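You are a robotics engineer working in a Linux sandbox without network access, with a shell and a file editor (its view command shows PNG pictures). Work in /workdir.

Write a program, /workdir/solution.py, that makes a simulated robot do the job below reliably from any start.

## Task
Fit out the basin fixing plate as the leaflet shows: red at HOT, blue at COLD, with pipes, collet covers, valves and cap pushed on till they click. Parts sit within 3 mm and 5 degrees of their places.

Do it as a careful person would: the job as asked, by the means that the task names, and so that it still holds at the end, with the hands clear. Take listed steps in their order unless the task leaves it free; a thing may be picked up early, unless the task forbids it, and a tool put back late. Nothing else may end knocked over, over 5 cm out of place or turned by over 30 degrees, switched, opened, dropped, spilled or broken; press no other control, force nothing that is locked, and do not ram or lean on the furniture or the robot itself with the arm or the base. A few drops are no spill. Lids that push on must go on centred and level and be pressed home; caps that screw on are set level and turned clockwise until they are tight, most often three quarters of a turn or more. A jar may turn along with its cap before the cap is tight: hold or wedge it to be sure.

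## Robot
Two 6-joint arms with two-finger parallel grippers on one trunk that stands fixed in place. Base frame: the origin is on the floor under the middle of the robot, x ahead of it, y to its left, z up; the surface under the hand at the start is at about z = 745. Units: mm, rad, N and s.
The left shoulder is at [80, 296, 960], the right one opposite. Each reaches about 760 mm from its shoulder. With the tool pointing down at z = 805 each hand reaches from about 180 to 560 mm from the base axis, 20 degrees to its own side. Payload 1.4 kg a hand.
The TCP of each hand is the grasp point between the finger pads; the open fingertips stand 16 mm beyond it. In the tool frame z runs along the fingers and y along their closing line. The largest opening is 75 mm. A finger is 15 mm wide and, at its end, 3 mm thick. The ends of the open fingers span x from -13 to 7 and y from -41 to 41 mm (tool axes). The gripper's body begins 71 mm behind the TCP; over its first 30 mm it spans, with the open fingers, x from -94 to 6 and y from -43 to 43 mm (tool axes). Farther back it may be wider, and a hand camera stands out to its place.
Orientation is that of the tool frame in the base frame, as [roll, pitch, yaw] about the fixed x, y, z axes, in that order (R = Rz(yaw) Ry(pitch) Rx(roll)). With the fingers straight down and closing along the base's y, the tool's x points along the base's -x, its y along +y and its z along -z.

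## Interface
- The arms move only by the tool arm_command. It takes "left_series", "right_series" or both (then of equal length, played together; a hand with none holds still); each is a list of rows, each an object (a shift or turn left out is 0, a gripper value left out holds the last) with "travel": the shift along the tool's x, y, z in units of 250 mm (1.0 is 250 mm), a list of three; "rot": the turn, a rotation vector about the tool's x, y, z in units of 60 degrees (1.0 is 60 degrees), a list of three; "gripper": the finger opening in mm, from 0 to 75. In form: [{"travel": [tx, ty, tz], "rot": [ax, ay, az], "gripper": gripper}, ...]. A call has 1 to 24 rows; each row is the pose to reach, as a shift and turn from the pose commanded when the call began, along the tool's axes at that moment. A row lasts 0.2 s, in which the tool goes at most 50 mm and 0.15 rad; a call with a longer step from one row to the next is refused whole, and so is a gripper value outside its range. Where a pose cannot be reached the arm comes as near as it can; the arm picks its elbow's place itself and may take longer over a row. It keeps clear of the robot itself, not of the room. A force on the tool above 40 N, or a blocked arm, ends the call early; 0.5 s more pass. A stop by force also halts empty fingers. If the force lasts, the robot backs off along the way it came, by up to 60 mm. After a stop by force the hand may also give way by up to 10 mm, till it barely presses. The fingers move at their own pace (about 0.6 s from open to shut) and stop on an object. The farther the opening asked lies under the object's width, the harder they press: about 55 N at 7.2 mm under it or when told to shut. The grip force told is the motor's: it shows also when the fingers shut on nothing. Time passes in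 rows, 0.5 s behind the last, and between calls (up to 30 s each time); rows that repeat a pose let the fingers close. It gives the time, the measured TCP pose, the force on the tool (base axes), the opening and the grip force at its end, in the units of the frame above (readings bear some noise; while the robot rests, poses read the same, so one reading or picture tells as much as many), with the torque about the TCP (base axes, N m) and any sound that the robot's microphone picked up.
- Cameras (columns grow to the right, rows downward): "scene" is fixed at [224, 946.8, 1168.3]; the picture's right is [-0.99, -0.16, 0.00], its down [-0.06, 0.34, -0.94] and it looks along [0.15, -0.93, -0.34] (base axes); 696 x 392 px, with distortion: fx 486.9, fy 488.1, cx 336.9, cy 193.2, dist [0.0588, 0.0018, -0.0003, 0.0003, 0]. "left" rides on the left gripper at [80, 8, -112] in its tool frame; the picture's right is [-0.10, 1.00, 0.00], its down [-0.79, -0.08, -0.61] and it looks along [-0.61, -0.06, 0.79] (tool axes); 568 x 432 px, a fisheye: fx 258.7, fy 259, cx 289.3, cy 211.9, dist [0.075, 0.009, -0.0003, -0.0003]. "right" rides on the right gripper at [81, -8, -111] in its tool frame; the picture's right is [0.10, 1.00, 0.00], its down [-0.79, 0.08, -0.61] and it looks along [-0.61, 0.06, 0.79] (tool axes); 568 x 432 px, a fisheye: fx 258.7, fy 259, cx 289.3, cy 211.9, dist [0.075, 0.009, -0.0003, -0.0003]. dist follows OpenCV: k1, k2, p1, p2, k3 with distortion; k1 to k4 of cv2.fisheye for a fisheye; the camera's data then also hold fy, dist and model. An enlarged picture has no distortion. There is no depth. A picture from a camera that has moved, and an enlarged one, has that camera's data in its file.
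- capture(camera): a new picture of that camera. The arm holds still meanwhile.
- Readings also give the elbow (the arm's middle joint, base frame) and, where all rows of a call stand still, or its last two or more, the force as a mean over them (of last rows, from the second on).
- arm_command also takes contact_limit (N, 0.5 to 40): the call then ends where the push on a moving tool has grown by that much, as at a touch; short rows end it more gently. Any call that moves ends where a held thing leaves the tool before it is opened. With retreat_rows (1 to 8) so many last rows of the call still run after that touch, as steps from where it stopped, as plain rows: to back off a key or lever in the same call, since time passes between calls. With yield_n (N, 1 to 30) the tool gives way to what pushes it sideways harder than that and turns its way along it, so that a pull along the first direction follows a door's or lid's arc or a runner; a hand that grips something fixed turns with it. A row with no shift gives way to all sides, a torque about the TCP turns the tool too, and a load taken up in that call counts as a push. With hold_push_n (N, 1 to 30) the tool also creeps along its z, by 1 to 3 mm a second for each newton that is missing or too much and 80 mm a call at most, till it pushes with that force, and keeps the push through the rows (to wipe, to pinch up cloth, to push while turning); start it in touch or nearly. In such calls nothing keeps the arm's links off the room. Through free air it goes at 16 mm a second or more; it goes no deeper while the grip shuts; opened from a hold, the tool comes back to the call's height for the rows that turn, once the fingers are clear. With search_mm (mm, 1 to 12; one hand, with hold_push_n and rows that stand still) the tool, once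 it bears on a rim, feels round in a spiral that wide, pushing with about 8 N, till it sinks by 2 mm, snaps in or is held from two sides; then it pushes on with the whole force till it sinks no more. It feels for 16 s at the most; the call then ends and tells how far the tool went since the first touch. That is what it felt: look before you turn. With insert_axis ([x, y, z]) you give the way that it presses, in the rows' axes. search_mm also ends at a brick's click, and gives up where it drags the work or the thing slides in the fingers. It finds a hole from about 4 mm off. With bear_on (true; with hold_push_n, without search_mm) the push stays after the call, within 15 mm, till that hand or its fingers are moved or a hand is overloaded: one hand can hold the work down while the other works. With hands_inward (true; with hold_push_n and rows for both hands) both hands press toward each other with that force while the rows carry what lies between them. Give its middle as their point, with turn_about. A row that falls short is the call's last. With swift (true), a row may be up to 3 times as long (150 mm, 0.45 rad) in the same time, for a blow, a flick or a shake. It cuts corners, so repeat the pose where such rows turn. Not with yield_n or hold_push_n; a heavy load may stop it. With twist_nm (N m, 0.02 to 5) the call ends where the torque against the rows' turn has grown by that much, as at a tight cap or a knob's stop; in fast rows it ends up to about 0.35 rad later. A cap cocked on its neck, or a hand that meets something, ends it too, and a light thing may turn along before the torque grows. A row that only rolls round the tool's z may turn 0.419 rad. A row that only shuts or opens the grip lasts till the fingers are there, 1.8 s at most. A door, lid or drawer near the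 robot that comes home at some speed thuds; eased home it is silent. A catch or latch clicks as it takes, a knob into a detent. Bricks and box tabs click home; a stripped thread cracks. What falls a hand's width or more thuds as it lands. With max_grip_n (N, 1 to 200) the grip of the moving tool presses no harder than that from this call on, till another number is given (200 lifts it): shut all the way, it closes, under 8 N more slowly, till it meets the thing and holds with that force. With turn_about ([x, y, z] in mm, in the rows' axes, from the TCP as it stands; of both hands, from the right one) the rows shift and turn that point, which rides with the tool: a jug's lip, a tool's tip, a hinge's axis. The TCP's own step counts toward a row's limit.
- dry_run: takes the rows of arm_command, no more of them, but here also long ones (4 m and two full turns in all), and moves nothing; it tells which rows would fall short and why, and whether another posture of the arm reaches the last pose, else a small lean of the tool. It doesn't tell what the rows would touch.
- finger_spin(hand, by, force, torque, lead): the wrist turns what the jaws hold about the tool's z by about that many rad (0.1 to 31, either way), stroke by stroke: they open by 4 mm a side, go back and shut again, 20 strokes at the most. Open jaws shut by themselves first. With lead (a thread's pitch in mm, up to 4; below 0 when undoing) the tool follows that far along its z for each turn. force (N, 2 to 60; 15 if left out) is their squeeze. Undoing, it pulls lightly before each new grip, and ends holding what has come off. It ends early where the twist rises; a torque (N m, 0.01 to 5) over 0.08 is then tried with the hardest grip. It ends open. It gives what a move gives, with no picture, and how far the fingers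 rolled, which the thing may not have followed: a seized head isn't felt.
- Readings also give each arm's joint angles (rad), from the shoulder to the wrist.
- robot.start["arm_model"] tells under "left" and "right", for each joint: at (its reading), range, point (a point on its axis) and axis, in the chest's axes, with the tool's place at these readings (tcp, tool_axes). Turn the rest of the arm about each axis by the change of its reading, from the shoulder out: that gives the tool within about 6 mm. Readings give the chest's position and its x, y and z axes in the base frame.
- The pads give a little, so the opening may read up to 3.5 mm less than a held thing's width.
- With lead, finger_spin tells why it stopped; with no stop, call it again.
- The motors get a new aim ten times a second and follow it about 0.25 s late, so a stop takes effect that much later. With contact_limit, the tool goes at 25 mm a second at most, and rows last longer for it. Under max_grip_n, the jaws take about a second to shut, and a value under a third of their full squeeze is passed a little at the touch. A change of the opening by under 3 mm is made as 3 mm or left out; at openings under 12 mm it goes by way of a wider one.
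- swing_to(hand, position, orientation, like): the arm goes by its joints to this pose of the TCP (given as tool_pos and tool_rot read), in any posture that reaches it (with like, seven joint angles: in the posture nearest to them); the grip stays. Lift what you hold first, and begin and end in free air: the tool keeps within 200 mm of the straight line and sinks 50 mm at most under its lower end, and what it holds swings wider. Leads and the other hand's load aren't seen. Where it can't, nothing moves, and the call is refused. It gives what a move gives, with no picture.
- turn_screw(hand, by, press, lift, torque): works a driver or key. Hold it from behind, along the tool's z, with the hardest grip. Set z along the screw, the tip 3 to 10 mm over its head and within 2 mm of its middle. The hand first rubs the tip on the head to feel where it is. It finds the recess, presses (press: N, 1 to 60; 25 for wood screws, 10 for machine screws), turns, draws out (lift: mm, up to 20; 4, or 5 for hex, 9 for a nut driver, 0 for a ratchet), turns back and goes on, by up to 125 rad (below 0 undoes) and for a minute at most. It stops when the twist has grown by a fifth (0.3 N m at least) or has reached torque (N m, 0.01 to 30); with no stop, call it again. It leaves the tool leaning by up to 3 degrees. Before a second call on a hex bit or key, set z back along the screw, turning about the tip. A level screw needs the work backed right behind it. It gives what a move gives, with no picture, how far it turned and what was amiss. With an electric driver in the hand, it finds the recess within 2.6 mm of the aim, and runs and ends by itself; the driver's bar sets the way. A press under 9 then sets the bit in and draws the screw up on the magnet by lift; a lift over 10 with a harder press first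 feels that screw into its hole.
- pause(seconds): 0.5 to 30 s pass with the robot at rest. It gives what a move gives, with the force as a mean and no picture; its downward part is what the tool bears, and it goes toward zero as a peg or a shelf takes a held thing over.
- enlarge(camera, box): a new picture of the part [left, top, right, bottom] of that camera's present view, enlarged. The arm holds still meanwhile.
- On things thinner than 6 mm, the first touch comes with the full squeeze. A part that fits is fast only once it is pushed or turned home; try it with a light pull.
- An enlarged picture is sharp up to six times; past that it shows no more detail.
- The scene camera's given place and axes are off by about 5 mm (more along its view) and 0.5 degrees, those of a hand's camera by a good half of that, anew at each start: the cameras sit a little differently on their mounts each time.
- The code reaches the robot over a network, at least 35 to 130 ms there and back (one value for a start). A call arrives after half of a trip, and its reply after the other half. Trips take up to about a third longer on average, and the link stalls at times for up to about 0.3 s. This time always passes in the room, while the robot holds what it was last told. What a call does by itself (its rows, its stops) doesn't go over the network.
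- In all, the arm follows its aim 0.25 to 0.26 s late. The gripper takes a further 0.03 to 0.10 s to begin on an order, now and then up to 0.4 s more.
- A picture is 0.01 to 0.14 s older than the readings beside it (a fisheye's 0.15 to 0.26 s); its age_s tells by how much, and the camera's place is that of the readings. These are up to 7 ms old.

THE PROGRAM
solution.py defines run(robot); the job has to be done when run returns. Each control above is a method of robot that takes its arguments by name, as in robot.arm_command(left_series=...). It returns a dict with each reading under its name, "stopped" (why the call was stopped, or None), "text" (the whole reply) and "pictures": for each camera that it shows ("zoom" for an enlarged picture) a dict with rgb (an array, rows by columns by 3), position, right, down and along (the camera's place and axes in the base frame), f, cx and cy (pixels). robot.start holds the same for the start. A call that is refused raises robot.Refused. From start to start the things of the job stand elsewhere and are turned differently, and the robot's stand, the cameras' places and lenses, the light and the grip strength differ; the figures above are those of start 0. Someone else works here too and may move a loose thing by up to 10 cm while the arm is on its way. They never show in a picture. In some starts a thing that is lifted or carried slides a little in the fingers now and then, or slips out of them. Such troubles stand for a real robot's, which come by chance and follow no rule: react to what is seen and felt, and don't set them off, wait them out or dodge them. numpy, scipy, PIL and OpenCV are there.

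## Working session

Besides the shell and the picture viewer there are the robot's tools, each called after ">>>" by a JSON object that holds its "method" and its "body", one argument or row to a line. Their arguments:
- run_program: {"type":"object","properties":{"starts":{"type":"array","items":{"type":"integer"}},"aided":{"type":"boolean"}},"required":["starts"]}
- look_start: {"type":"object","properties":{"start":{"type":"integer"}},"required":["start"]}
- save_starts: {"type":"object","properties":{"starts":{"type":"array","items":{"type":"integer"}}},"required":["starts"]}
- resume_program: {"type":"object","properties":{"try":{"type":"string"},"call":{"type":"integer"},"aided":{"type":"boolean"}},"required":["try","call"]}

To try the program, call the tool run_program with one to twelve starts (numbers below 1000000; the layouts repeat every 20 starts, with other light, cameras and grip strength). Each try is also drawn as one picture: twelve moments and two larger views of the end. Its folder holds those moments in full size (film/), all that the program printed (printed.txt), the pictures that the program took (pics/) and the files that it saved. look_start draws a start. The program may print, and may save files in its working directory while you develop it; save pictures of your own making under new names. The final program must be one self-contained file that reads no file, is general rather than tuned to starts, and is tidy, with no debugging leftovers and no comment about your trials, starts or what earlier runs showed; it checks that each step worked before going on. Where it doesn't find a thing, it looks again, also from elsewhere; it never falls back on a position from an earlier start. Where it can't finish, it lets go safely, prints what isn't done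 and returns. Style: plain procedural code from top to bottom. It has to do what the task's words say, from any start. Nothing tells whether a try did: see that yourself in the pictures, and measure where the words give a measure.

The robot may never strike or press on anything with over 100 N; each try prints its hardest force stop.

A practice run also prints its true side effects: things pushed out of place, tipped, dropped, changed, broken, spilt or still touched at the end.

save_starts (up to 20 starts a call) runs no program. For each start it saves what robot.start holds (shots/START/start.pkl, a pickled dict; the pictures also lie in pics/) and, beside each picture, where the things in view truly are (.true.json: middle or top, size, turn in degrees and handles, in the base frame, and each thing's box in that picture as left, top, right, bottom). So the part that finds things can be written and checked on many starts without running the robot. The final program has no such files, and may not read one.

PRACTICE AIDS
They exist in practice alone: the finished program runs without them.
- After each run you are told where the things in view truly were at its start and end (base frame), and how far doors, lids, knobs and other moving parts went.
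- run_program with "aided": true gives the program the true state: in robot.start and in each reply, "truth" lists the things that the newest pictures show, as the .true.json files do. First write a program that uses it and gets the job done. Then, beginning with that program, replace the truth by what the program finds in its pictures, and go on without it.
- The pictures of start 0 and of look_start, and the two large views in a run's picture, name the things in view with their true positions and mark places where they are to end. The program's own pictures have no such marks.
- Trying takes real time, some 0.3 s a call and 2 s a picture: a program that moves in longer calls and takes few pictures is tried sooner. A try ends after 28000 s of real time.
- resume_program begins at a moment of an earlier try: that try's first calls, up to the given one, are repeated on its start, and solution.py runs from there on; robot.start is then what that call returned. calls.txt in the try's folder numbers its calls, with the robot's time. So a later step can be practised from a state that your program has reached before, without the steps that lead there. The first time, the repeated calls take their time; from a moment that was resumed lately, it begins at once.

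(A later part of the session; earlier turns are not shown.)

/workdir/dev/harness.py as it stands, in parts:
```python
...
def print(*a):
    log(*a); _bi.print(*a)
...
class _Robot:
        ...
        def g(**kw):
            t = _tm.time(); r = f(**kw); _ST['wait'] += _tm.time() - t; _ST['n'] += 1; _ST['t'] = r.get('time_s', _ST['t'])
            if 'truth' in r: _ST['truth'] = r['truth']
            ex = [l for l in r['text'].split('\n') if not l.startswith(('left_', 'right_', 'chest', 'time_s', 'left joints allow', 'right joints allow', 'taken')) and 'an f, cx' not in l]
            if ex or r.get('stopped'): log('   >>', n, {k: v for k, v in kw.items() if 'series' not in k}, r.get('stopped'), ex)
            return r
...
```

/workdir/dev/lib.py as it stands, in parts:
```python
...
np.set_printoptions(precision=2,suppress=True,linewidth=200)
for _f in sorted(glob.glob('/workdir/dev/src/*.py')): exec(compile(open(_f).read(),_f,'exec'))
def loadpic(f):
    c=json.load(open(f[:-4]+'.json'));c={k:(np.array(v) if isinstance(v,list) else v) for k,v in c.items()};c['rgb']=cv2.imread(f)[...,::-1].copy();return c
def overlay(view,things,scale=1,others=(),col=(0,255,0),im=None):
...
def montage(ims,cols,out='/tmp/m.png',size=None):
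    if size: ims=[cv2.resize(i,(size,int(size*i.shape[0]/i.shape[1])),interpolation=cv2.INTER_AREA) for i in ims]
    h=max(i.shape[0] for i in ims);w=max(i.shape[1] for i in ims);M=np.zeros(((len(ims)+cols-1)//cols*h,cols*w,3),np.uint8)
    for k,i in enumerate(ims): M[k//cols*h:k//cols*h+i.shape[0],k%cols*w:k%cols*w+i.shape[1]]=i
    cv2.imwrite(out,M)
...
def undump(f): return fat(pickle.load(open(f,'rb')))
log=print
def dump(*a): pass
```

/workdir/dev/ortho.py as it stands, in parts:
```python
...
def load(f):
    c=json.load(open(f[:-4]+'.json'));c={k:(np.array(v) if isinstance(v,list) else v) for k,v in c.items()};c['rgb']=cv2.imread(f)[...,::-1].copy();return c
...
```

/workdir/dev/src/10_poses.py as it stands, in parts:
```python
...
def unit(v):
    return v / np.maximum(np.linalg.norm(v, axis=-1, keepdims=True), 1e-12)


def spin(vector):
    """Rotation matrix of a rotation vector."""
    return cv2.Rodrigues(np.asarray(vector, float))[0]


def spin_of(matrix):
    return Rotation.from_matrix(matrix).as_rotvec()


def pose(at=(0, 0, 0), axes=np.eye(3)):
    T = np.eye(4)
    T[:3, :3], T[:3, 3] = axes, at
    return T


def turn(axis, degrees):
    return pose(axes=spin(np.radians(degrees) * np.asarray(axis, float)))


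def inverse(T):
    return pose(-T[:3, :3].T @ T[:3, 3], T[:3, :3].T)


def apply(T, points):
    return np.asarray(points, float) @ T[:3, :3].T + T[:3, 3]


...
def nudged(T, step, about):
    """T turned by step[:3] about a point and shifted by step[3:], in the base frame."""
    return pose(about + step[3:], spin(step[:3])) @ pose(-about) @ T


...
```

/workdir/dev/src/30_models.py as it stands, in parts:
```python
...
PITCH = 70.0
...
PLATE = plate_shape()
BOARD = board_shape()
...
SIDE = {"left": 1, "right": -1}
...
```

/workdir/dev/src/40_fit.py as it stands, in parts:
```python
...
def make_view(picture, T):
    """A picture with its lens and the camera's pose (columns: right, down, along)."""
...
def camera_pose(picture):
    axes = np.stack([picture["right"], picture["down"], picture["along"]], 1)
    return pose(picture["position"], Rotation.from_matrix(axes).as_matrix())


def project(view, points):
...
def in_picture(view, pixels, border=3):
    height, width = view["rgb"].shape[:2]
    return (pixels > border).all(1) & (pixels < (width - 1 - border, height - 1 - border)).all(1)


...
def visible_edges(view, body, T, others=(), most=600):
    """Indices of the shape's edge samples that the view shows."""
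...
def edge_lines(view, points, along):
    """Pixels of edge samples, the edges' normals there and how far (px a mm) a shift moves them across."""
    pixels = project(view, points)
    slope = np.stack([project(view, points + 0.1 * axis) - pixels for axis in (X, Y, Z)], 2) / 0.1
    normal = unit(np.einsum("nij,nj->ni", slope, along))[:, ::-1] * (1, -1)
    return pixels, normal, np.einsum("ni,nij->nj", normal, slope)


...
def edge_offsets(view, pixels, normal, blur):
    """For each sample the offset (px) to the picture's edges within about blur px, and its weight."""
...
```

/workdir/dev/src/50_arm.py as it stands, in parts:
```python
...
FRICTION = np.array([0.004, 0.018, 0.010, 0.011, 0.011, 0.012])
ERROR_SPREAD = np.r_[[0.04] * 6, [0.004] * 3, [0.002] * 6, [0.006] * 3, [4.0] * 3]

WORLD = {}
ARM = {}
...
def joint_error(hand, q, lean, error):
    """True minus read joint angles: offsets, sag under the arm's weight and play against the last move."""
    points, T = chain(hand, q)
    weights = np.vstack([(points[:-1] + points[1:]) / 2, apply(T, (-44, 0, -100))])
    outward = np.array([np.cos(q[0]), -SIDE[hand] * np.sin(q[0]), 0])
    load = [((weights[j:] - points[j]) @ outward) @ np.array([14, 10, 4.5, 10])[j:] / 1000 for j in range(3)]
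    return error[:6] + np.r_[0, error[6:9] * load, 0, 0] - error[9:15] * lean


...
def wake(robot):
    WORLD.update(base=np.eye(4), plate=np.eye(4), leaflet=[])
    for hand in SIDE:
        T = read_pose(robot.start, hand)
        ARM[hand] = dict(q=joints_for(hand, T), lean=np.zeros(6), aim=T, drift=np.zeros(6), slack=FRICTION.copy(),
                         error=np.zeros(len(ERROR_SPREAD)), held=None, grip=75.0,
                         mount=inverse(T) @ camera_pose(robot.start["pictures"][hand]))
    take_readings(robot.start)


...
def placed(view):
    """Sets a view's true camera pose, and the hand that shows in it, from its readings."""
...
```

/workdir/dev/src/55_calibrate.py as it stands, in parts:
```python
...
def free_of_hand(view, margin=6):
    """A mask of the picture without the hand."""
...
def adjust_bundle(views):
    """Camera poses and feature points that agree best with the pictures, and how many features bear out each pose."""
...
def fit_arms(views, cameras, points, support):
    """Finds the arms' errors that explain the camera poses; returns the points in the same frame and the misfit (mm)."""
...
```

```bash
cd /workdir && cat > dev/c2.py <<'EOF'
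from lib import *
ims=[]
for run in sys.argv[1:]:
    D=undump(run+'/cal.pkl');ARM.update(D['ARM']);WORLD.update(D['WORLD']);F=pickle.load(open(run+'/fit.pkl','rb'))
    for h in SIDE: ARM[h]['error']=F['E'][h]
    for v in D['views']:
        if v['fisheye'] is None:
            placed(v);H=v.pop('hand');print(v['opening'],v['rgb'].shape,v['focal']);ims.append(overlay(v,H))
montage(ims,3,size=560)
EOF
rm -f /tmp/m.png; python3 dev/c2.py runs/008_start0
```

```text
75.0 (568, 568, 3) [708.3 708.3]Traceback (most recent call last):
  File "/workdir/dev/c2.py", line 8, in <module>
    placed(v);H=v.pop('hand');print(v['opening'],v['rgb'].shape,v['focal']);ims.append(overlay(v,H))
                                                                                       ~~~~~~~^^^^^
  File "/workdir/dev/lib.py", line 12, in overlay
    i=visible_edges(view,b,T,[t for j,t in enumerate(things) if j!=k]+list(others),most=3000)
  File "/workdir/dev/src/40_fit.py", line 53, in visible_edges
    ray = apply(inverse(T), view["T"][:3, 3]) - body["points"]
                                                ~~~~^^^^^^^^^^
KeyError: 'points'
```

View /tmp/m.png

```text
The path /tmp/m.png does not exist. Please provide a valid path.
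```

```bash
cd /workdir && grep -n enlarge runs/008_start0/calls.txt | cut -c1-200; grep -n enlarge runs/005_start0/calls.txt | cut -c1-200; ls runs/008_start0/pics | grep zoom | grep json; cat runs/008_start0/pics/049_zoom.json; echo; cat runs/008_start0/pics/04[5-7]_left.json; sed -n 44,50p runs/008_start0/calls.txt | cut -c1-250
```

```text
47:47 94.4 s enlarge
49:49 96.0 s enlarge
51:51 97.6 s enlarge
96:96 189.9 s enlarge
98:98 191.6 s enlarge
100:100 193.2 s enlarge
4:4 4.4 s enlarge
7:7 8.7 s enlarge
11:11 16.1 s enlarge
061_zoom.json
063_zoom.json
065_zoom.json
121_zoom.json
123_zoom.json
125_zoom.json

{"position": [408.0, 206.3, 1009.4], "right": [0.3493, 0.9363, 0.0351], "down": [0.564, -0.2399, 0.7901], "along": [0.7484, -0.2562, -0.6118], "f": 258.7, "cx": 289.3, "cy": 211.9, "fy": 259.0, "dist": [0.075, 0.009, -0.0003, -0.0003], "model": "fisheye", "age_s": 0.257}44 92.4 s arm_command
45 92.5 s capture
46 94.2 s arm_command
47 94.4 s enlarge
48 95.8 s arm_command
49 96.0 s enlarge
50 97.5 s arm_commandcat: runs/008_start0/pics/049_zoom.json: No such file or directory
```

```bash
cd /workdir && cat > dev/c3.py <<'EOF'
from lib import *
run='runs/008_start0'
D=undump(run+'/cal.pkl');ARM.update(D['ARM']);WORLD.update(D['WORLD'])
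L=loadpic(sorted(glob.glob(run+'/pics/05*_left.png'))[-1]);v=make_view(L,camera_pose(L))
for f in ('061','063','065'):
    P=loadpic(run+'/pics/%s_zoom.png'%f);print({k:x for k,x in P.items() if k!='rgb'},P['rgb'].shape)
    R=(inverse(v['T'])@camera_pose(P));np.set_printoptions(precision=4);print(R, spin_of(R[:3,:3]))
    print(project(v,P['position']+100*P['along']))
lens=dict(v,T=ARM['left']['mount'])
ball = project(lens, np.array([0,0,-5]) + 50 * unit(np.array(np.meshgrid(*[(-1.0, 0, 1)] * 3)).reshape(3, -1).T));b=np.array([*ball.min(0),*ball.max(0)]).astype(int);print(b,(b[:2]+b[2:])/2)
EOF
python3 dev/c3.py
```

```text
{'position': array([ 410.2,  325.8, 1010.7]), 'right': array([-0.85,  0.51, -0.12]), 'down': array([0.3 , 0.66, 0.69]), 'along': array([ 0.43,  0.56, -0.71]), 'f': 708.3, 'cx': 291.2, 'cy': 302.5, 'age_s': 0.231} (568, 568, 3)
[[ 1.      0.0039 -0.0034 -0.033 ]
 [-0.0039  1.     -0.0053  0.2094]
 [ 0.0034  0.0054  1.     -0.2123]
 [ 0.      0.      0.      1.    ]] [ 0.0053 -0.0034 -0.0039]
[[288.3266 211.0599]]
{'position': array([ 410.2,  325.7, 1010.6]), 'right': array([-0.8527,  0.5096, -0.1149]), 'down': array([0.2981, 0.6554, 0.694 ]), 'along': array([ 0.4289,  0.5575, -0.7108]), 'f': 708.3, 'cx': 291.2, 'cy': 302.5, 'age_s': 0.246} (568, 568, 3)
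[[ 1.      0.0036 -0.0034 -0.073 ]
 [-0.0037  1.     -0.0052  0.0745]
 [ 0.0034  0.0052  1.     -0.1978]
 [ 0.      0.      0.      1.    ]] [ 0.0052 -0.0034 -0.0036]
[[288.2334 210.745 ]]
{'position': array([ 410.2,  325.7, 1010.6]), 'right': array([-0.8527,  0.5096, -0.1149]), 'down': array([0.2982, 0.6553, 0.694 ]), 'along': array([ 0.4289,  0.5575, -0.7108]), 'f': 708.3, 'cx': 291.2, 'cy': 302.5, 'age_s': 0.226} (568, 568, 3)
[[ 1.      0.0036 -0.0034 -0.073 ]
 [-0.0036  1.     -0.0052  0.0745]
 [ 0.0034  0.0052  1.     -0.1978]
 [ 0.      0.      0.      1.    ]] [ 0.0052 -0.0034 -0.0036]
[[288.2334 210.745 ]]
[197 110 383 304] [290. 207.]
```

```bash
cd /workdir && for f in runs/005_start0/pics/*zoom.json runs/007_start4/pics/00[1-4]_zoom.json runs/007_start4/pics/000_scene.json; do cat $f; echo; done; grep -n enlarge runs/005_start0/solution.py runs/007_start4/solution.py
```

```text
{"position": [224.0, 946.8, 1168.3], "right": [-0.9867, -0.1625, 0.0], "down": [-0.0554, 0.3365, -0.94], "along": [0.1528, -0.9275, -0.341], "f": 1310.0, "cx": 438.0, "cy": 233.8, "age_s": 0.107}
{"position": [224.0, 946.8, 1168.3], "right": [-0.9867, -0.1625, 0.0], "down": [-0.0554, 0.3365, -0.94], "along": [0.1528, -0.9275, -0.341], "f": 1304.3, "cx": 339.8, "cy": 232.4, "age_s": 0.095}
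{"position": [224.0, 946.8, 1168.3], "right": [-0.9867, -0.1625, 0.0], "down": [-0.0554, 0.3365, -0.94], "along": [0.1528, -0.9275, -0.341], "f": 1308.8, "cx": 339.8, "cy": 233.8, "age_s": 0.096}

{"position": [-91.7, 716.9, 1208.5], "right": [-0.755, -0.6558, 0.0], "down": [-0.2332, 0.2684, -0.9347], "along": [0.6129, -0.7056, -0.3556], "f": 525.6, "cx": 336.9, "cy": 193.2, "fy": 526.9, "dist": [0.0588, 0.0018, -0.0003, 0.0003, 0], "model": "radial", "age_s": 0.105}
runs/005_start0/solution.py:42:    return robot.enlarge(camera=name,box=[int(u-half),int(v-half*aspect),int(u+half),int(v+half*aspect)])
runs/007_start4/solution.py:42:    return robot.enlarge(camera=name,box=[int(u-half),int(v-half*aspect),int(u+half),int(v+half*aspect)])
runs/007_start4/solution.py:110:                robot.enlarge(camera='scene',box=[int(u-58),int(v-32),int(u+58),int(v+33)])cat: 'runs/007_start4/pics/00[1-4]_zoom.json': No such file or directory
```

```bash
cd /workdir && sed -i "s/ims.append(overlay(v,H))/ims.append(overlay(v,H[:2]))/" dev/c2.py; rm -f /tmp/m.png; python3 dev/c2.py runs/008_start0
```

```text
75.0 (568, 568, 3) [708.3 708.3]
40.0 (568, 568, 3) [708.3 708.3]
12.0 (568, 568, 3) [708.3 708.3]
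75.0 (568, 568, 3) [711.2 711.2]
40.0 (568, 568, 3) [711.2 711.2]
12.0 (568, 568, 3) [711.2 711.2]
```

View /tmp/m.png

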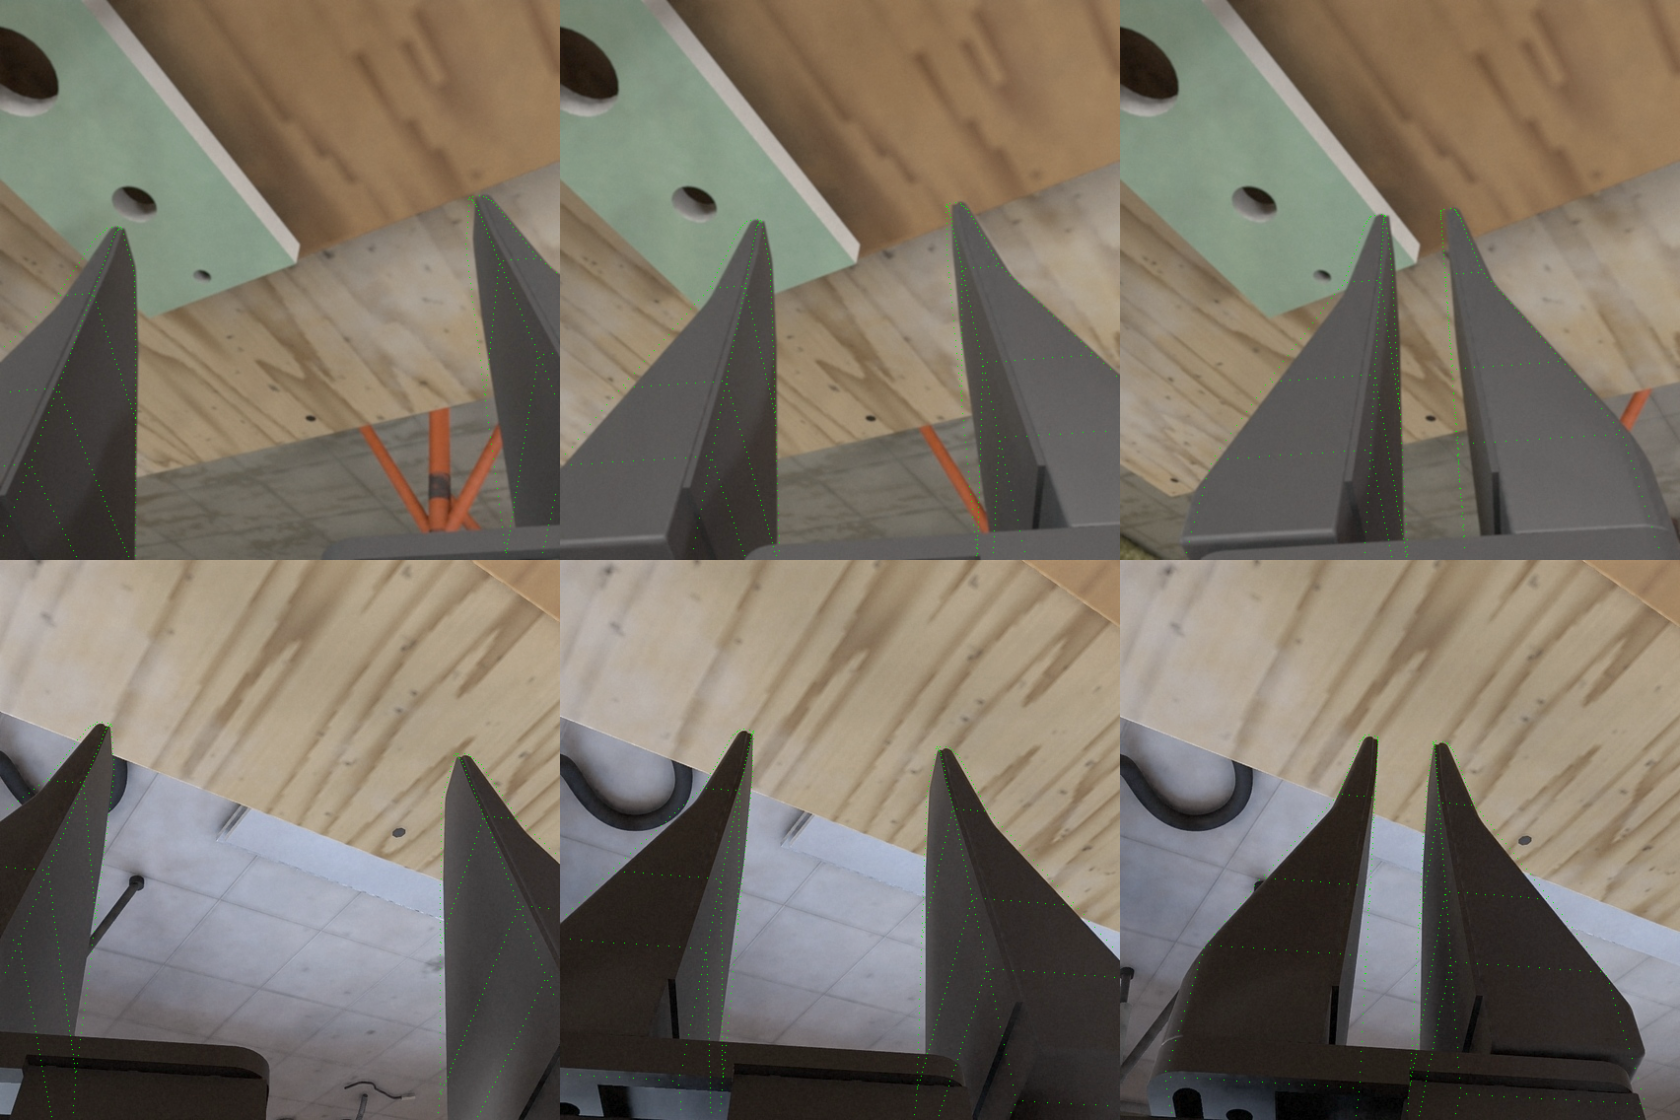

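```bash
cd /workdir && python3 - <<'EOF'
import re
s=open('dev/src/50_arm.py').read()
s=s.replace("""ERROR_SPREAD = np.r_[[0.04] * 6, [0.004] * 3, [0.002] * 6, [0.006] * 3, [4.0] * 3]
""","""SAG = np.array([0.0009, 0.0013, 0.004])
PLAY = np.array([0.0028, 0.001, 0.0002, 0.0005, 0.002, 0.0007])
ERROR_SPREAD = np.r_[[0.04] * 6, [0.001] * 3, [0.0005] * 6, [0.004] * 3, [4.0] * 3]
""")
s=s.replace("return error[:6] + np.r_[0, error[6:9] * load, 0, 0] - error[9:15] * lean","return error[:6] + np.r_[0, (SAG + error[6:9]) * load, 0, 0] - (PLAY + error[9:15]) * lean")
open('dev/src/50_arm.py','w').write(s)
EOF
cat >> dev/src/40_fit.py <<'EOF'


def fit_pose(body, T, views, others=(), blurs=(2, 1.4, 1, 0.7, 0.5, 0.35, 0.3), hold=None, most=600):
    """Moves a shape till its edges lie on the pictures' edges, seeking within each blur (mm) in turn.

    hold(T) gives further equations (rows, wanted values) for the step. Returns the pose and the share of edges found.
    """
    found = 0.0
    for blur in blurs:
        middle = apply(T, body["middle"])
        rows, wanted = [np.diag([body["radius"]] * 3 + [1] * 3) * 0.3 / blur], [np.zeros(6)]
        weights = [np.zeros(5)]
        for view in views:
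            index = visible_edges(view, body, T, others, most)
            if len(index) < 8:
                continue
            points = apply(T, body["points"][index])
            pixels, normal, slope = edge_lines(view, points, body["along"][index] @ T[:3, :3].T)
            scale = np.linalg.norm(slope, axis=1)
            offset, weight = edge_offsets(view, pixels, normal, np.maximum(blur * scale, 0.8))
            trust = np.sqrt(weight / (1 + (0.4 * scale) ** 2))
            rows.append(trust[:, None] * np.c_[np.cross(points - middle, slope), slope])
            wanted.append(trust * offset)
            weights.append(weight)
        if hold:
            more = hold(T)
            rows, wanted = rows + [more[0]], wanted + [more[1]]
        step = np.linalg.lstsq(np.concatenate(rows), np.concatenate(wanted), rcond=None)[0]
        T, found = nudged(T, step, middle), np.concatenate(weights).mean()
    return T, found
EOF
cat > dev/src/60_find.py <<'EOF'


# ---------------------------------------------------------------- finding the plate

TINTS = ("red", "blue", "orange", "green", "plain")


def soft(value, width):
    return np.clip(0.5 + value / (2 * width), 0, 1)


def log_colours(view):
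    """Logarithms of red over green and of green over blue."""
    logs = np.log(cv2.GaussianBlur(view["rgb"].astype(np.float32), (0, 0), 0.7) + 6)
    return logs[..., :2] - logs[..., 1:]


def tints(view):
    """For each pixel how much it is of each tint, and last whether it shows anything but the hand."""
    if "tints" not in view:
        a, b = (log_colours(view) - np.float32(ARM[view["camera"]]["cast"])).transpose(2, 0, 1)
        maps = [soft(a - b - 0.55, 0.15) * soft(a - 0.5, 0.1), soft(-a - b - 0.55, 0.15),
                soft(a - 0.55, 0.08) * soft(b - 0.5, 0.1) * soft(0.6 - a + b, 0.15),
                soft(b - a - 0.25, 0.08) * soft(-a - 0.03, 0.05) * soft(b + 0.1, 0.05),
                soft(0.2 - abs(a + b), 0.08) * soft(0.25 - abs(a - b), 0.08), np.ones_like(a)]
        view["tints"] = np.stack(maps, 2) * (free_of_hand(view, 2) > 0)[..., None]
    return view["tints"]


def overhead(views, origin, size, height, step=2.0):
    """The tints of a level plane (rows along x, columns along y) as a mean of the views, and how well it is seen."""
    grid = np.mgrid[:size[0], :size[1]].reshape(2, -1).T * step + origin
    points = np.c_[grid, np.full(len(grid), height)]
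    total = np.zeros((*size, len(TINTS) + 1), np.float32)
    for view in views:
        ray = view["T"][:3, 3] - points
        distance = np.linalg.norm(ray, axis=1)
        pixels = project(view, points)
        weight = in_picture(view, pixels) * (ray[:, 2] / distance).clip(0) * np.minimum(300 / distance, 1) ** 2
        pixels = pixels.reshape(*size, 2).clip(-9, 9999).astype(np.float32)
        total += cv2.remap(tints(view), pixels, None, cv2.INTER_NEAREST) * weight.reshape(*size, 1)
    return total[..., :-1] / (total[..., -1:] + 0.02), total[..., -1]


def find_plate(views):
    """The plate's pose in the robot's frame, from its two labels and then from its edges."""
    origin, step, label_height = np.array([200.0, -450.0]), 2.0, 769.0
    maps = overhead(views, origin, (300, 450), label_height, step)[0]
    spots = np.mgrid[-45:46, -56:57].transpose(1, 2, 0) * step
    guesses = []
    for yaw in range(-45, 46, 5):
        x, y = (spots @ spin(np.radians(yaw) * Z)[:2, :2]).transpose(2, 0, 1)
        match = []
        for side, tint in ((1, "red"), (-1, "blue")):
            beyond = np.maximum(abs(x + 56) - 9, abs(y - side * PITCH) - 22)
            label, border = beyond < 0, (beyond > 3) & (beyond < 9)
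            match.append(cv2.filter2D(maps[..., TINTS.index(tint)].copy(), -1, label / label.sum() - border / border.sum()))
        score = np.minimum(*match)
        at = origin + step * np.array(np.unravel_index(score.argmax(), score.shape))
        guesses.append((score.max(), pose((*at, label_height - 12)) @ turn(Z, yaw)))
    score, T = max(guesses, key=lambda guess: guess[0])
    T, found = fit_pose(PLATE, T, views, blurs=(4, 3, 3, 2, 2, 1.4, 1.4, 1, 1, 0.7, 0.7, 0.5, 0.5))
    #D log('plate', score, found, T[:3, 3], np.degrees(spin_of(T[:3, :3])))
    return T if score > 0.15 and found > 0.4 else None
EOF
sed -i 's/held=None, grip=75.0,/held=None, grip=75.0, cast=np.zeros(2),/' dev/src/50_arm.py
sed -i "s/exec(compile(open(_f).read(),_f,'exec'))/exec(compile(open(_f).read().replace('#D ',''),_f,'exec'))/" dev/lib.py
cat > dev/c4.py <<'EOF'
from lib import *
import time
ims=[]
for run in sys.argv[1:]:
    D=undump(run+'/cal.pkl');ARM.update(D['ARM']);WORLD.update(D['WORLD'])
    for h in SIDE: ARM[h]['cast']=np.zeros(2)
    V=[placed(v) for v in D['views'] if v['fisheye'] is not None];V=V[:10]+V[20:30]
    C,P,S=adjust_bundle(V);P,m=fit_arms(V,C,P,S);print(m)
    t=time.time();T=find_plate(V);print(time.time()-t)
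    B,f=fit_pose(BOARD,T,V,[(PLATE,T)]);print('board',f,B[:3,3],np.degrees(spin_of(B[:3,:3])))
    WORLD['base']=inverse(B);WORLD['plate']=inverse(B)@T;V=[placed(v) for v in V];P=apply(inverse(B),P)
    for v in V:
        Q,f=fit_pose(PLATE,WORLD['plate'],[v]);d=inverse(WORLD['plate'])@Q
        if f>0: print(v['camera'],round(f,2),d[:3,3],np.degrees(spin_of(d[:3,:3])))
    pickle.dump(dict(V=[{k:x for k,x in v.items() if k not in('tints','hand','lab')} for v in V],ARM=ARM,WORLD=WORLD,P=P),open(run+'/placed.pkl','wb'))
    m,w=overhead(V,np.array([-330.,-500]),(290,500),5.)
    im=np.clip(m@np.array([[0,0,1],[1,0,0],[0,.6,1],[0,1,0],[.8,.8,.8]])*255,0,255).astype(np.uint8)[::-1,::-1]
    ims+=[im,overlay(V[3],[(PLATE,WORLD['plate']),(BOARD,np.eye(4))])]
montage(ims,2,size=760)
EOF
rm -f /tmp/m.png; python3 dev/c4.py runs/008_start{0,4,8}
```

```text
0.21922821885027866
plate 0.27937245 0.09999344665331476 [368.5  257.78 757.99] [  0.25   1.13 -10.1 ]
2.198180675506592Traceback (most recent call last):
  File "/workdir/dev/c4.py", line 10, in <module>
    B,f=fit_pose(BOARD,T,V,[(PLATE,T)]);print('board',f,B[:3,3],np.degrees(spin_of(B[:3,:3])))
        ~~~~~~~~^^^^^^^^^^^^^^^^^^^^^^^
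  File "/workdir/dev/src/40_fit.py", line 99, in fit_pose
    middle = apply(T, body["middle"])
  File "/workdir/dev/src/10_poses.py", line 33, in apply
    return np.asarray(points, float) @ T[:3, :3].T + T[:3, 3]
                                       ~^^^^^^^^
TypeError: 'NoneType' object is not subscriptable
```

View /tmp/m.png

```text
The path /tmp/m.png does not exist. Please provide a valid path.
```

```bash
cd /workdir && cat > dev/c4a.py <<'EOF'
from lib import *
ims=[]
for run in sys.argv[1:]:
    D=undump(run+'/cal.pkl');ARM.update(D['ARM']);WORLD.update(D['WORLD'])
    for h in SIDE: ARM[h]['cast']=np.zeros(2)
    V=[placed(v) for v in D['views'] if v['fisheye'] is not None];V=V[:10]+V[20:30]
    C,P,S=adjust_bundle(V);P,m=fit_arms(V,C,P,S);print(m)
    pickle.dump(dict(V=[{k:x for k,x in v.items() if k not in('tints','hand','lab')} for v in V],ARM=ARM,WORLD=WORLD,P=P),open(run+'/cald.pkl','wb'))
    m,w=overhead(V,np.array([200.,-450]),(300,500),769.)
    im=np.clip(m@np.array([[0,0,1],[1,0,0],[0,.6,1],[0,1,0],[.8,.8,.8]])*255,0,255).astype(np.uint8)[::-1,::-1]
    ims+=[im,V[3]['rgb'][...,::-1],V[15]['rgb'][...,::-1]]
montage(ims,3,size=560)
EOF
rm -f /tmp/m.png; python3 dev/c4a.py runs/008_start{0,4,8}
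```

```text
0.21922821885027866
0.2552282455427866
0.26074707459933916
```

View /tmp/m.png

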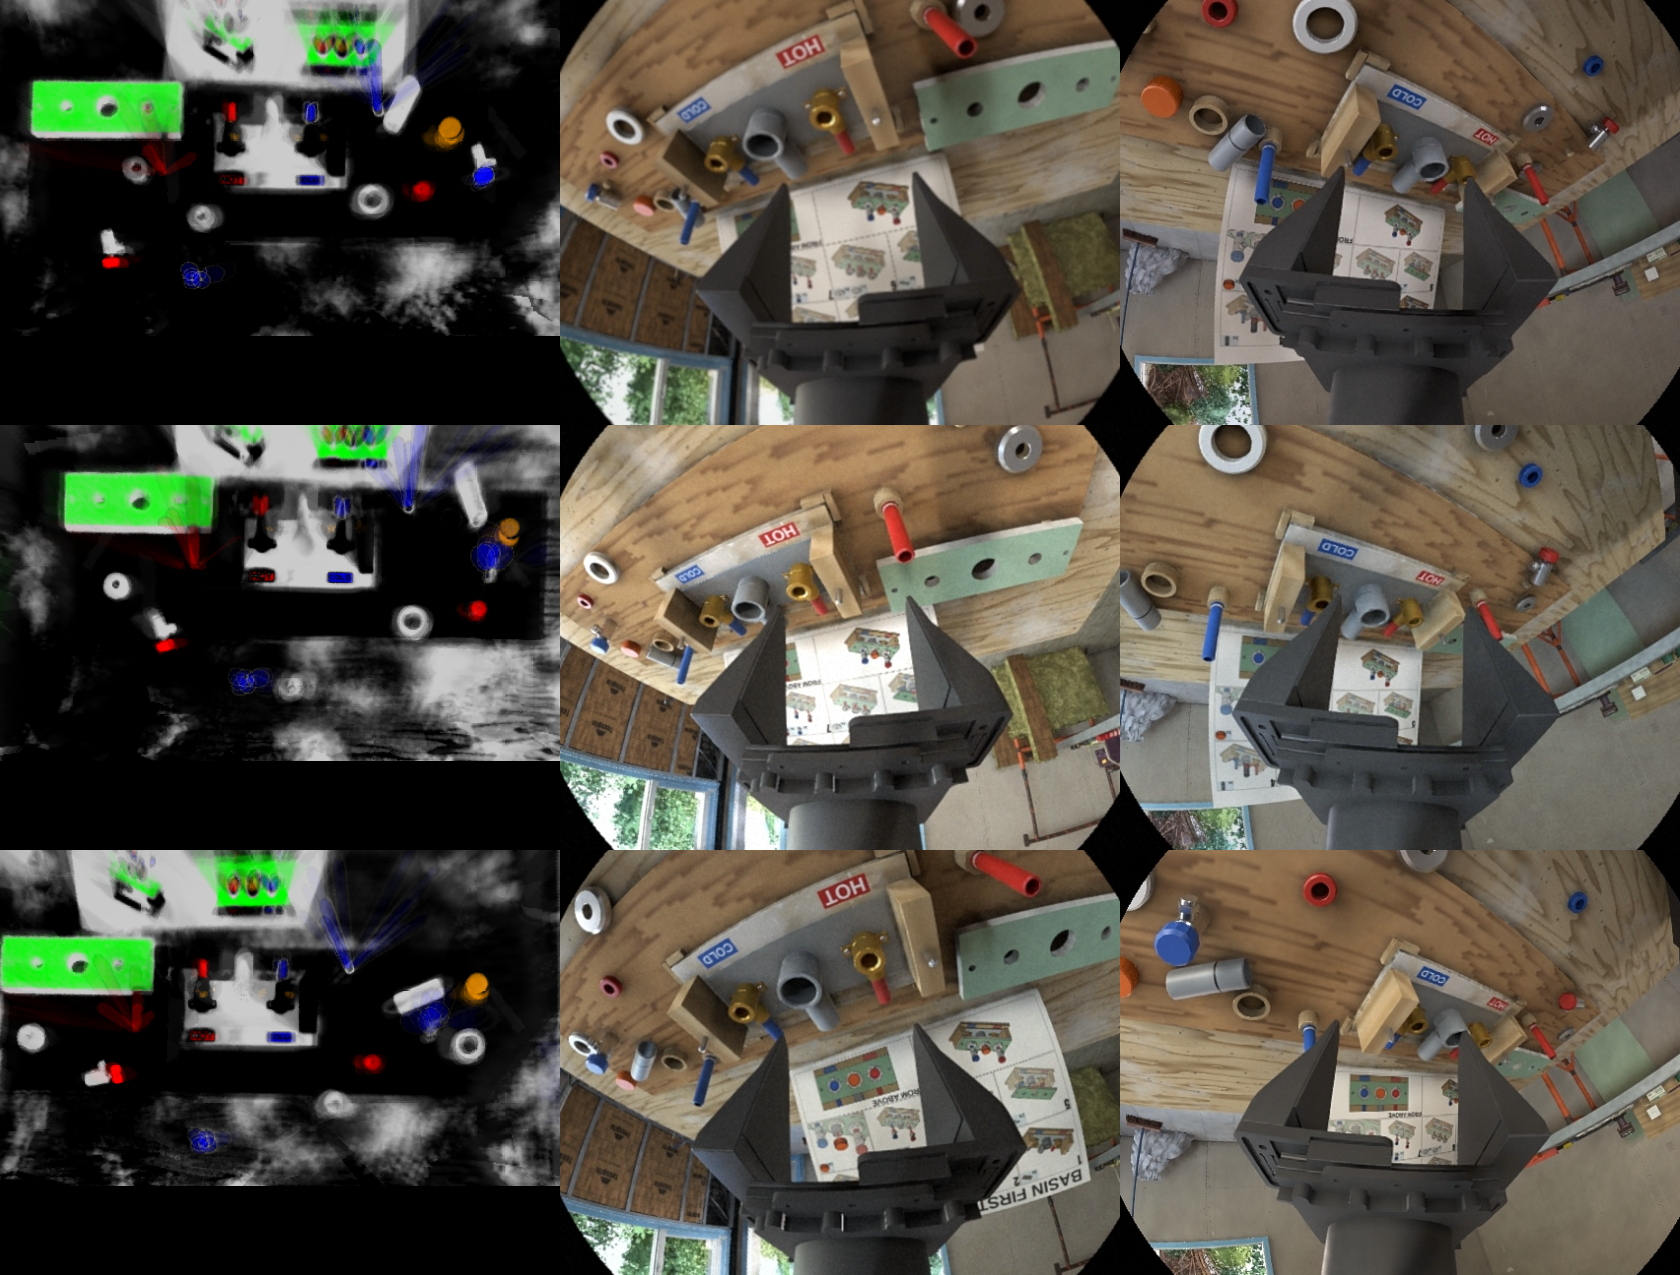

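```bash
cd /workdir && python3 - <<'EOF'
s=open('dev/src/60_find.py').read()
a=s.index("    guesses = []\n");
s=s[:a]+'''    guesses = []
    for yaw in range(-45, 46, 5):
        x, y = (spots @ spin(np.radians(yaw) * Z)[:2, :2]).transpose(2, 0, 1)
        score = 1.0
        for tint, (x0, y0, long, wide) in (("red", (-56, PITCH, 9, 22)), ("blue", (-56, -PITCH, 9, 22)), ("plain", (-28, 0, 12, 95))):
            beyond = np.maximum(abs(x - x0) - long, abs(y - y0) - wide)
            inside, border = beyond < 0, (beyond > 3) & (beyond < 9) & (tint != "plain")
            template = inside / inside.sum() - border / max(border.sum(), 1)
            score = score * cv2.filter2D(maps[..., TINTS.index(tint)].copy(), -1, template).clip(0)
        at = origin + step * np.array(np.unravel_index(score.argmax(), score.shape))
        guesses.append((score.max(), pose((*at, label_height - 12)) @ turn(Z, yaw)))
    T = max(guesses, key=lambda guess: guess[0])[1]
    T, found = fit_pose(PLATE, T, views, blurs=(4, 3, 3, 2, 2, 1.4, 1.4, 1, 1, 0.7, 0.7, 0.5, 0.5))
    #D log('plate', max(g[0] for g in guesses), found, T[:3, 3], np.degrees(spin_of(T[:3, :3])))
    return T if found > 0.3 else None
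'''
open('dev/src/60_find.py','w').write(s)
EOF
cat > dev/c4.py <<'EOF'
from lib import *
import time
ims=[]
def loadv(f):
    D=pickle.load(open(f,'rb'));ARM.update(D['ARM']);WORLD.update(D['WORLD'])
    return [placed({**make_view(dict(rgb=v['rgb'],f=1,cx=0,cy=0),None),**v}) for v in D['V']],D['P']
if __name__=='__main__':
  for run in sys.argv[1:]:
    V,P=loadv(run+'/cald.pkl')
    t=time.time();T=find_plate(V);print(time.time()-t)
    B,f=fit_pose(BOARD,T,V,[(PLATE,T)]);print('board',f,B[:3,3],np.degrees(spin_of(B[:3,:3])))
    WORLD['base']=inverse(B);WORLD['plate']=inverse(B)@T;V=[placed(v) for v in V];P=apply(inverse(B),P);o=[]
    for v in V:
        Q,f=fit_pose(PLATE,WORLD['plate'],[v]);d=inverse(WORLD['plate'])@Q
        if f>0: o.append(np.r_[f,d[:3,3],np.degrees(spin_of(d[:3,:3]))])
    print(np.median(o,0),np.median(np.abs(o),0))
    pickle.dump(dict(V=[{k:x for k,x in v.items() if k not in('tints','hand','lab')} for v in V],ARM=ARM,WORLD=WORLD,P=P),open(run+'/placed.pkl','wb'))
    if not ims: ims+=[overlay(V[k],[(PLATE,WORLD['plate']),(BOARD,np.eye(4))],1.6) for k in (1,3,13,15)]
  montage(ims,2)
EOF
rm -f /tmp/m.png; python3 dev/c4.py runs/008_start{4,0,8}
```

```text
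plate 0.09480106 0.5626712077454536 [585.01  10.48 753.8 ] [ 0.15  0.9  -1.1 ]
2.7685065269470215
board 0.40223241942918136 [585.81  10.37 753.08] [ 0.24  0.32 -0.97]
[ 0.58  0.6  -0.12 -0.79 -0.09 -0.05 -0.05] [0.58 1.02 0.63 0.92 0.26 0.18 0.21]
plate 0.057074975 0.562444240784357 [536.04  64.94 750.22] [ 0.06  1.34 -0.52]
2.68546199798584
board 0.4199876069713355 [536.25  64.43 750.06] [ 0.05  0.9  -0.47]
[ 0.59  0.11  0.01  0.18 -0.15 -0.    0.05] [0.59 0.9  0.4  0.47 0.2  0.14 0.17]
plate 0.088633955 0.5861146151360522 [523.7  116.97 750.59] [ 0.11  1.38 -0.83]
2.6667261123657227
board 0.40698137501507187 [523.93 116.88 750.16] [ 0.1   1.11 -0.82]
[ 0.59  0.02  0.04  0.05 -0.12  0.01 -0.07] [0.59 0.28 0.51 0.46 0.17 0.09 0.1 ]
```

View /tmp/m.png

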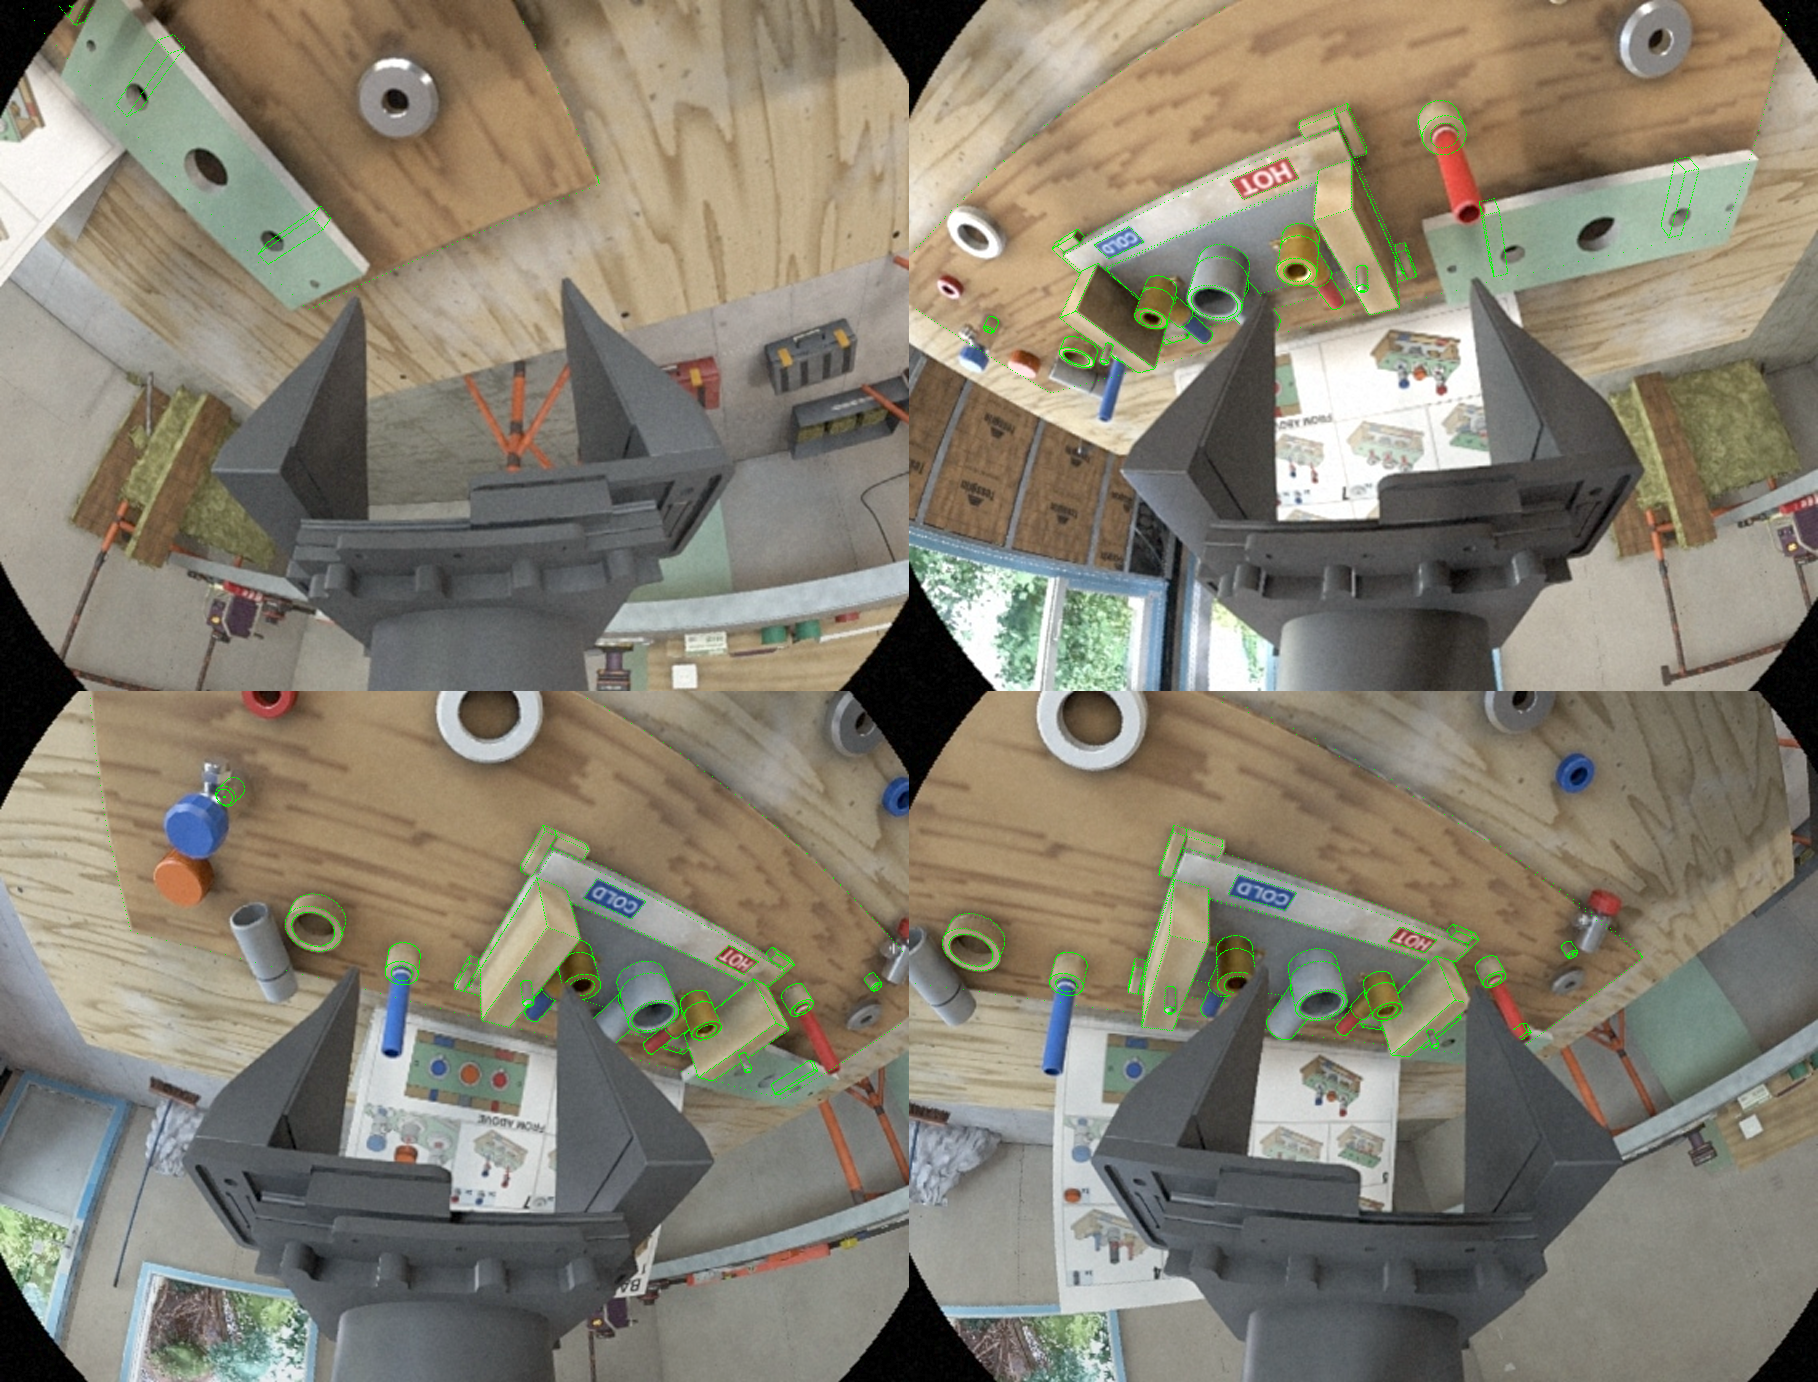

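```bash
cd /workdir && cat > dev/c5.py <<'EOF'
from c4 import *
for run in sys.argv[1:]:
    V,P=loadv(run+'/placed.pkl')
    on=(P[:,0]>-155)&(P[:,0]<115)&(abs(P[:,1])<435)
    for name,Q in (('board',P[on&(abs(P[:,2])<5)]),('bench',P[~on&(abs(P[:,2]+12)<7)&(abs(P[:,0])<400)&(abs(P[:,1])<600)])):
        A=np.c_[np.ones(len(Q)),Q[:,:2]/100];w=np.ones(len(Q))
        for k in range(20):
            x=np.linalg.lstsq(A*w[:,None],Q[:,2]*w,rcond=None)[0];r=Q[:,2]-A@x;w=1/(1+(r/.7)**2)
        print(run,name,len(Q),x,np.median(abs(r)))
    for body,T0,name in ((BOARD,np.eye(4),'board'),(PLATE,WORLD['plate'],'plate')):
        J=[];e=[]
        for v in V:
            i=visible_edges(v,body,T0,[(PLATE,WORLD['plate'])],2000)
            if len(i)<8: continue
            p=apply(T0,body['points'][i]);px,n,G=edge_lines(v,p,body['along'][i]@T0[:3,:3].T);o,w=edge_offsets(v,px,n,np.maximum(np.linalg.norm(G,axis=1)*.8,.8))
            J.append(np.sqrt(w)[:,None]*np.c_[np.cross(p,G)/57.3,G,G*p/100]);e.append(np.sqrt(w)*o)
        print(name,np.linalg.lstsq(np.concatenate(J),np.concatenate(e),rcond=None)[0])
    print(inverse(WORLD['base'])[:3,3],np.degrees(spin_of(WORLD['base'][:3,:3].T)),np.degrees(spin_of(WORLD['plate'][:3,:3])),WORLD['plate'][:3,3])
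EOF
python3 dev/c5.py runs/008_start{4,0,8}
```

```text
runs/008_start4 board 169 [ 0.13 -0.47 -0.33] 0.4576674343247093
runs/008_start4 bench 226 [-12.38  -0.62  -0.42] 0.40845750451568463
board [-0.01  0.03 -0.01 -0.02 -0.06  0.09  0.08 -0.09 -0.43]
plate [-0.   -0.09 -0.01 -0.06  0.    0.   -0.43 -0.09  0.05]
[585.81  10.37 753.08] [ 0.24  0.32 -0.97] [-0.09  0.57 -0.13] [-0.8   0.1   0.72]
runs/008_start0 board 202 [-0.61 -0.55 -0.18] 0.38582560680235223
runs/008_start0 bench 226 [-12.4   -0.34  -0.12] 0.346752686099836
board [-0.02  0.03 -0.01  0.15  0.15 -0.13  0.13  0.16 -1.05]
plate [-0.04  0.01 -0.03 -0.05  0.01  0.15 -0.07  0.28 -0.39]
[536.25  64.43 750.06] [ 0.05  0.9  -0.47] [ 0.01  0.44 -0.05] [-0.22  0.5   0.16]
runs/008_start8 board 209 [-0.39 -0.31 -0.06] 0.40920154384676694
runs/008_start8 bench 326 [-12.54  -0.25  -0.1 ] 0.35772916694571144
board [ 0.   -0.01 -0.   -0.    0.01 -0.09 -0.02  0.01  0.87]
plate [ 0.    0.01 -0.01 -0.08  0.    0.14 -0.13  0.   -0.23]
[523.93 116.88 750.16] [ 0.1   1.11 -0.82] [ 0.01  0.26 -0.01] [-0.24  0.08  0.43]
```

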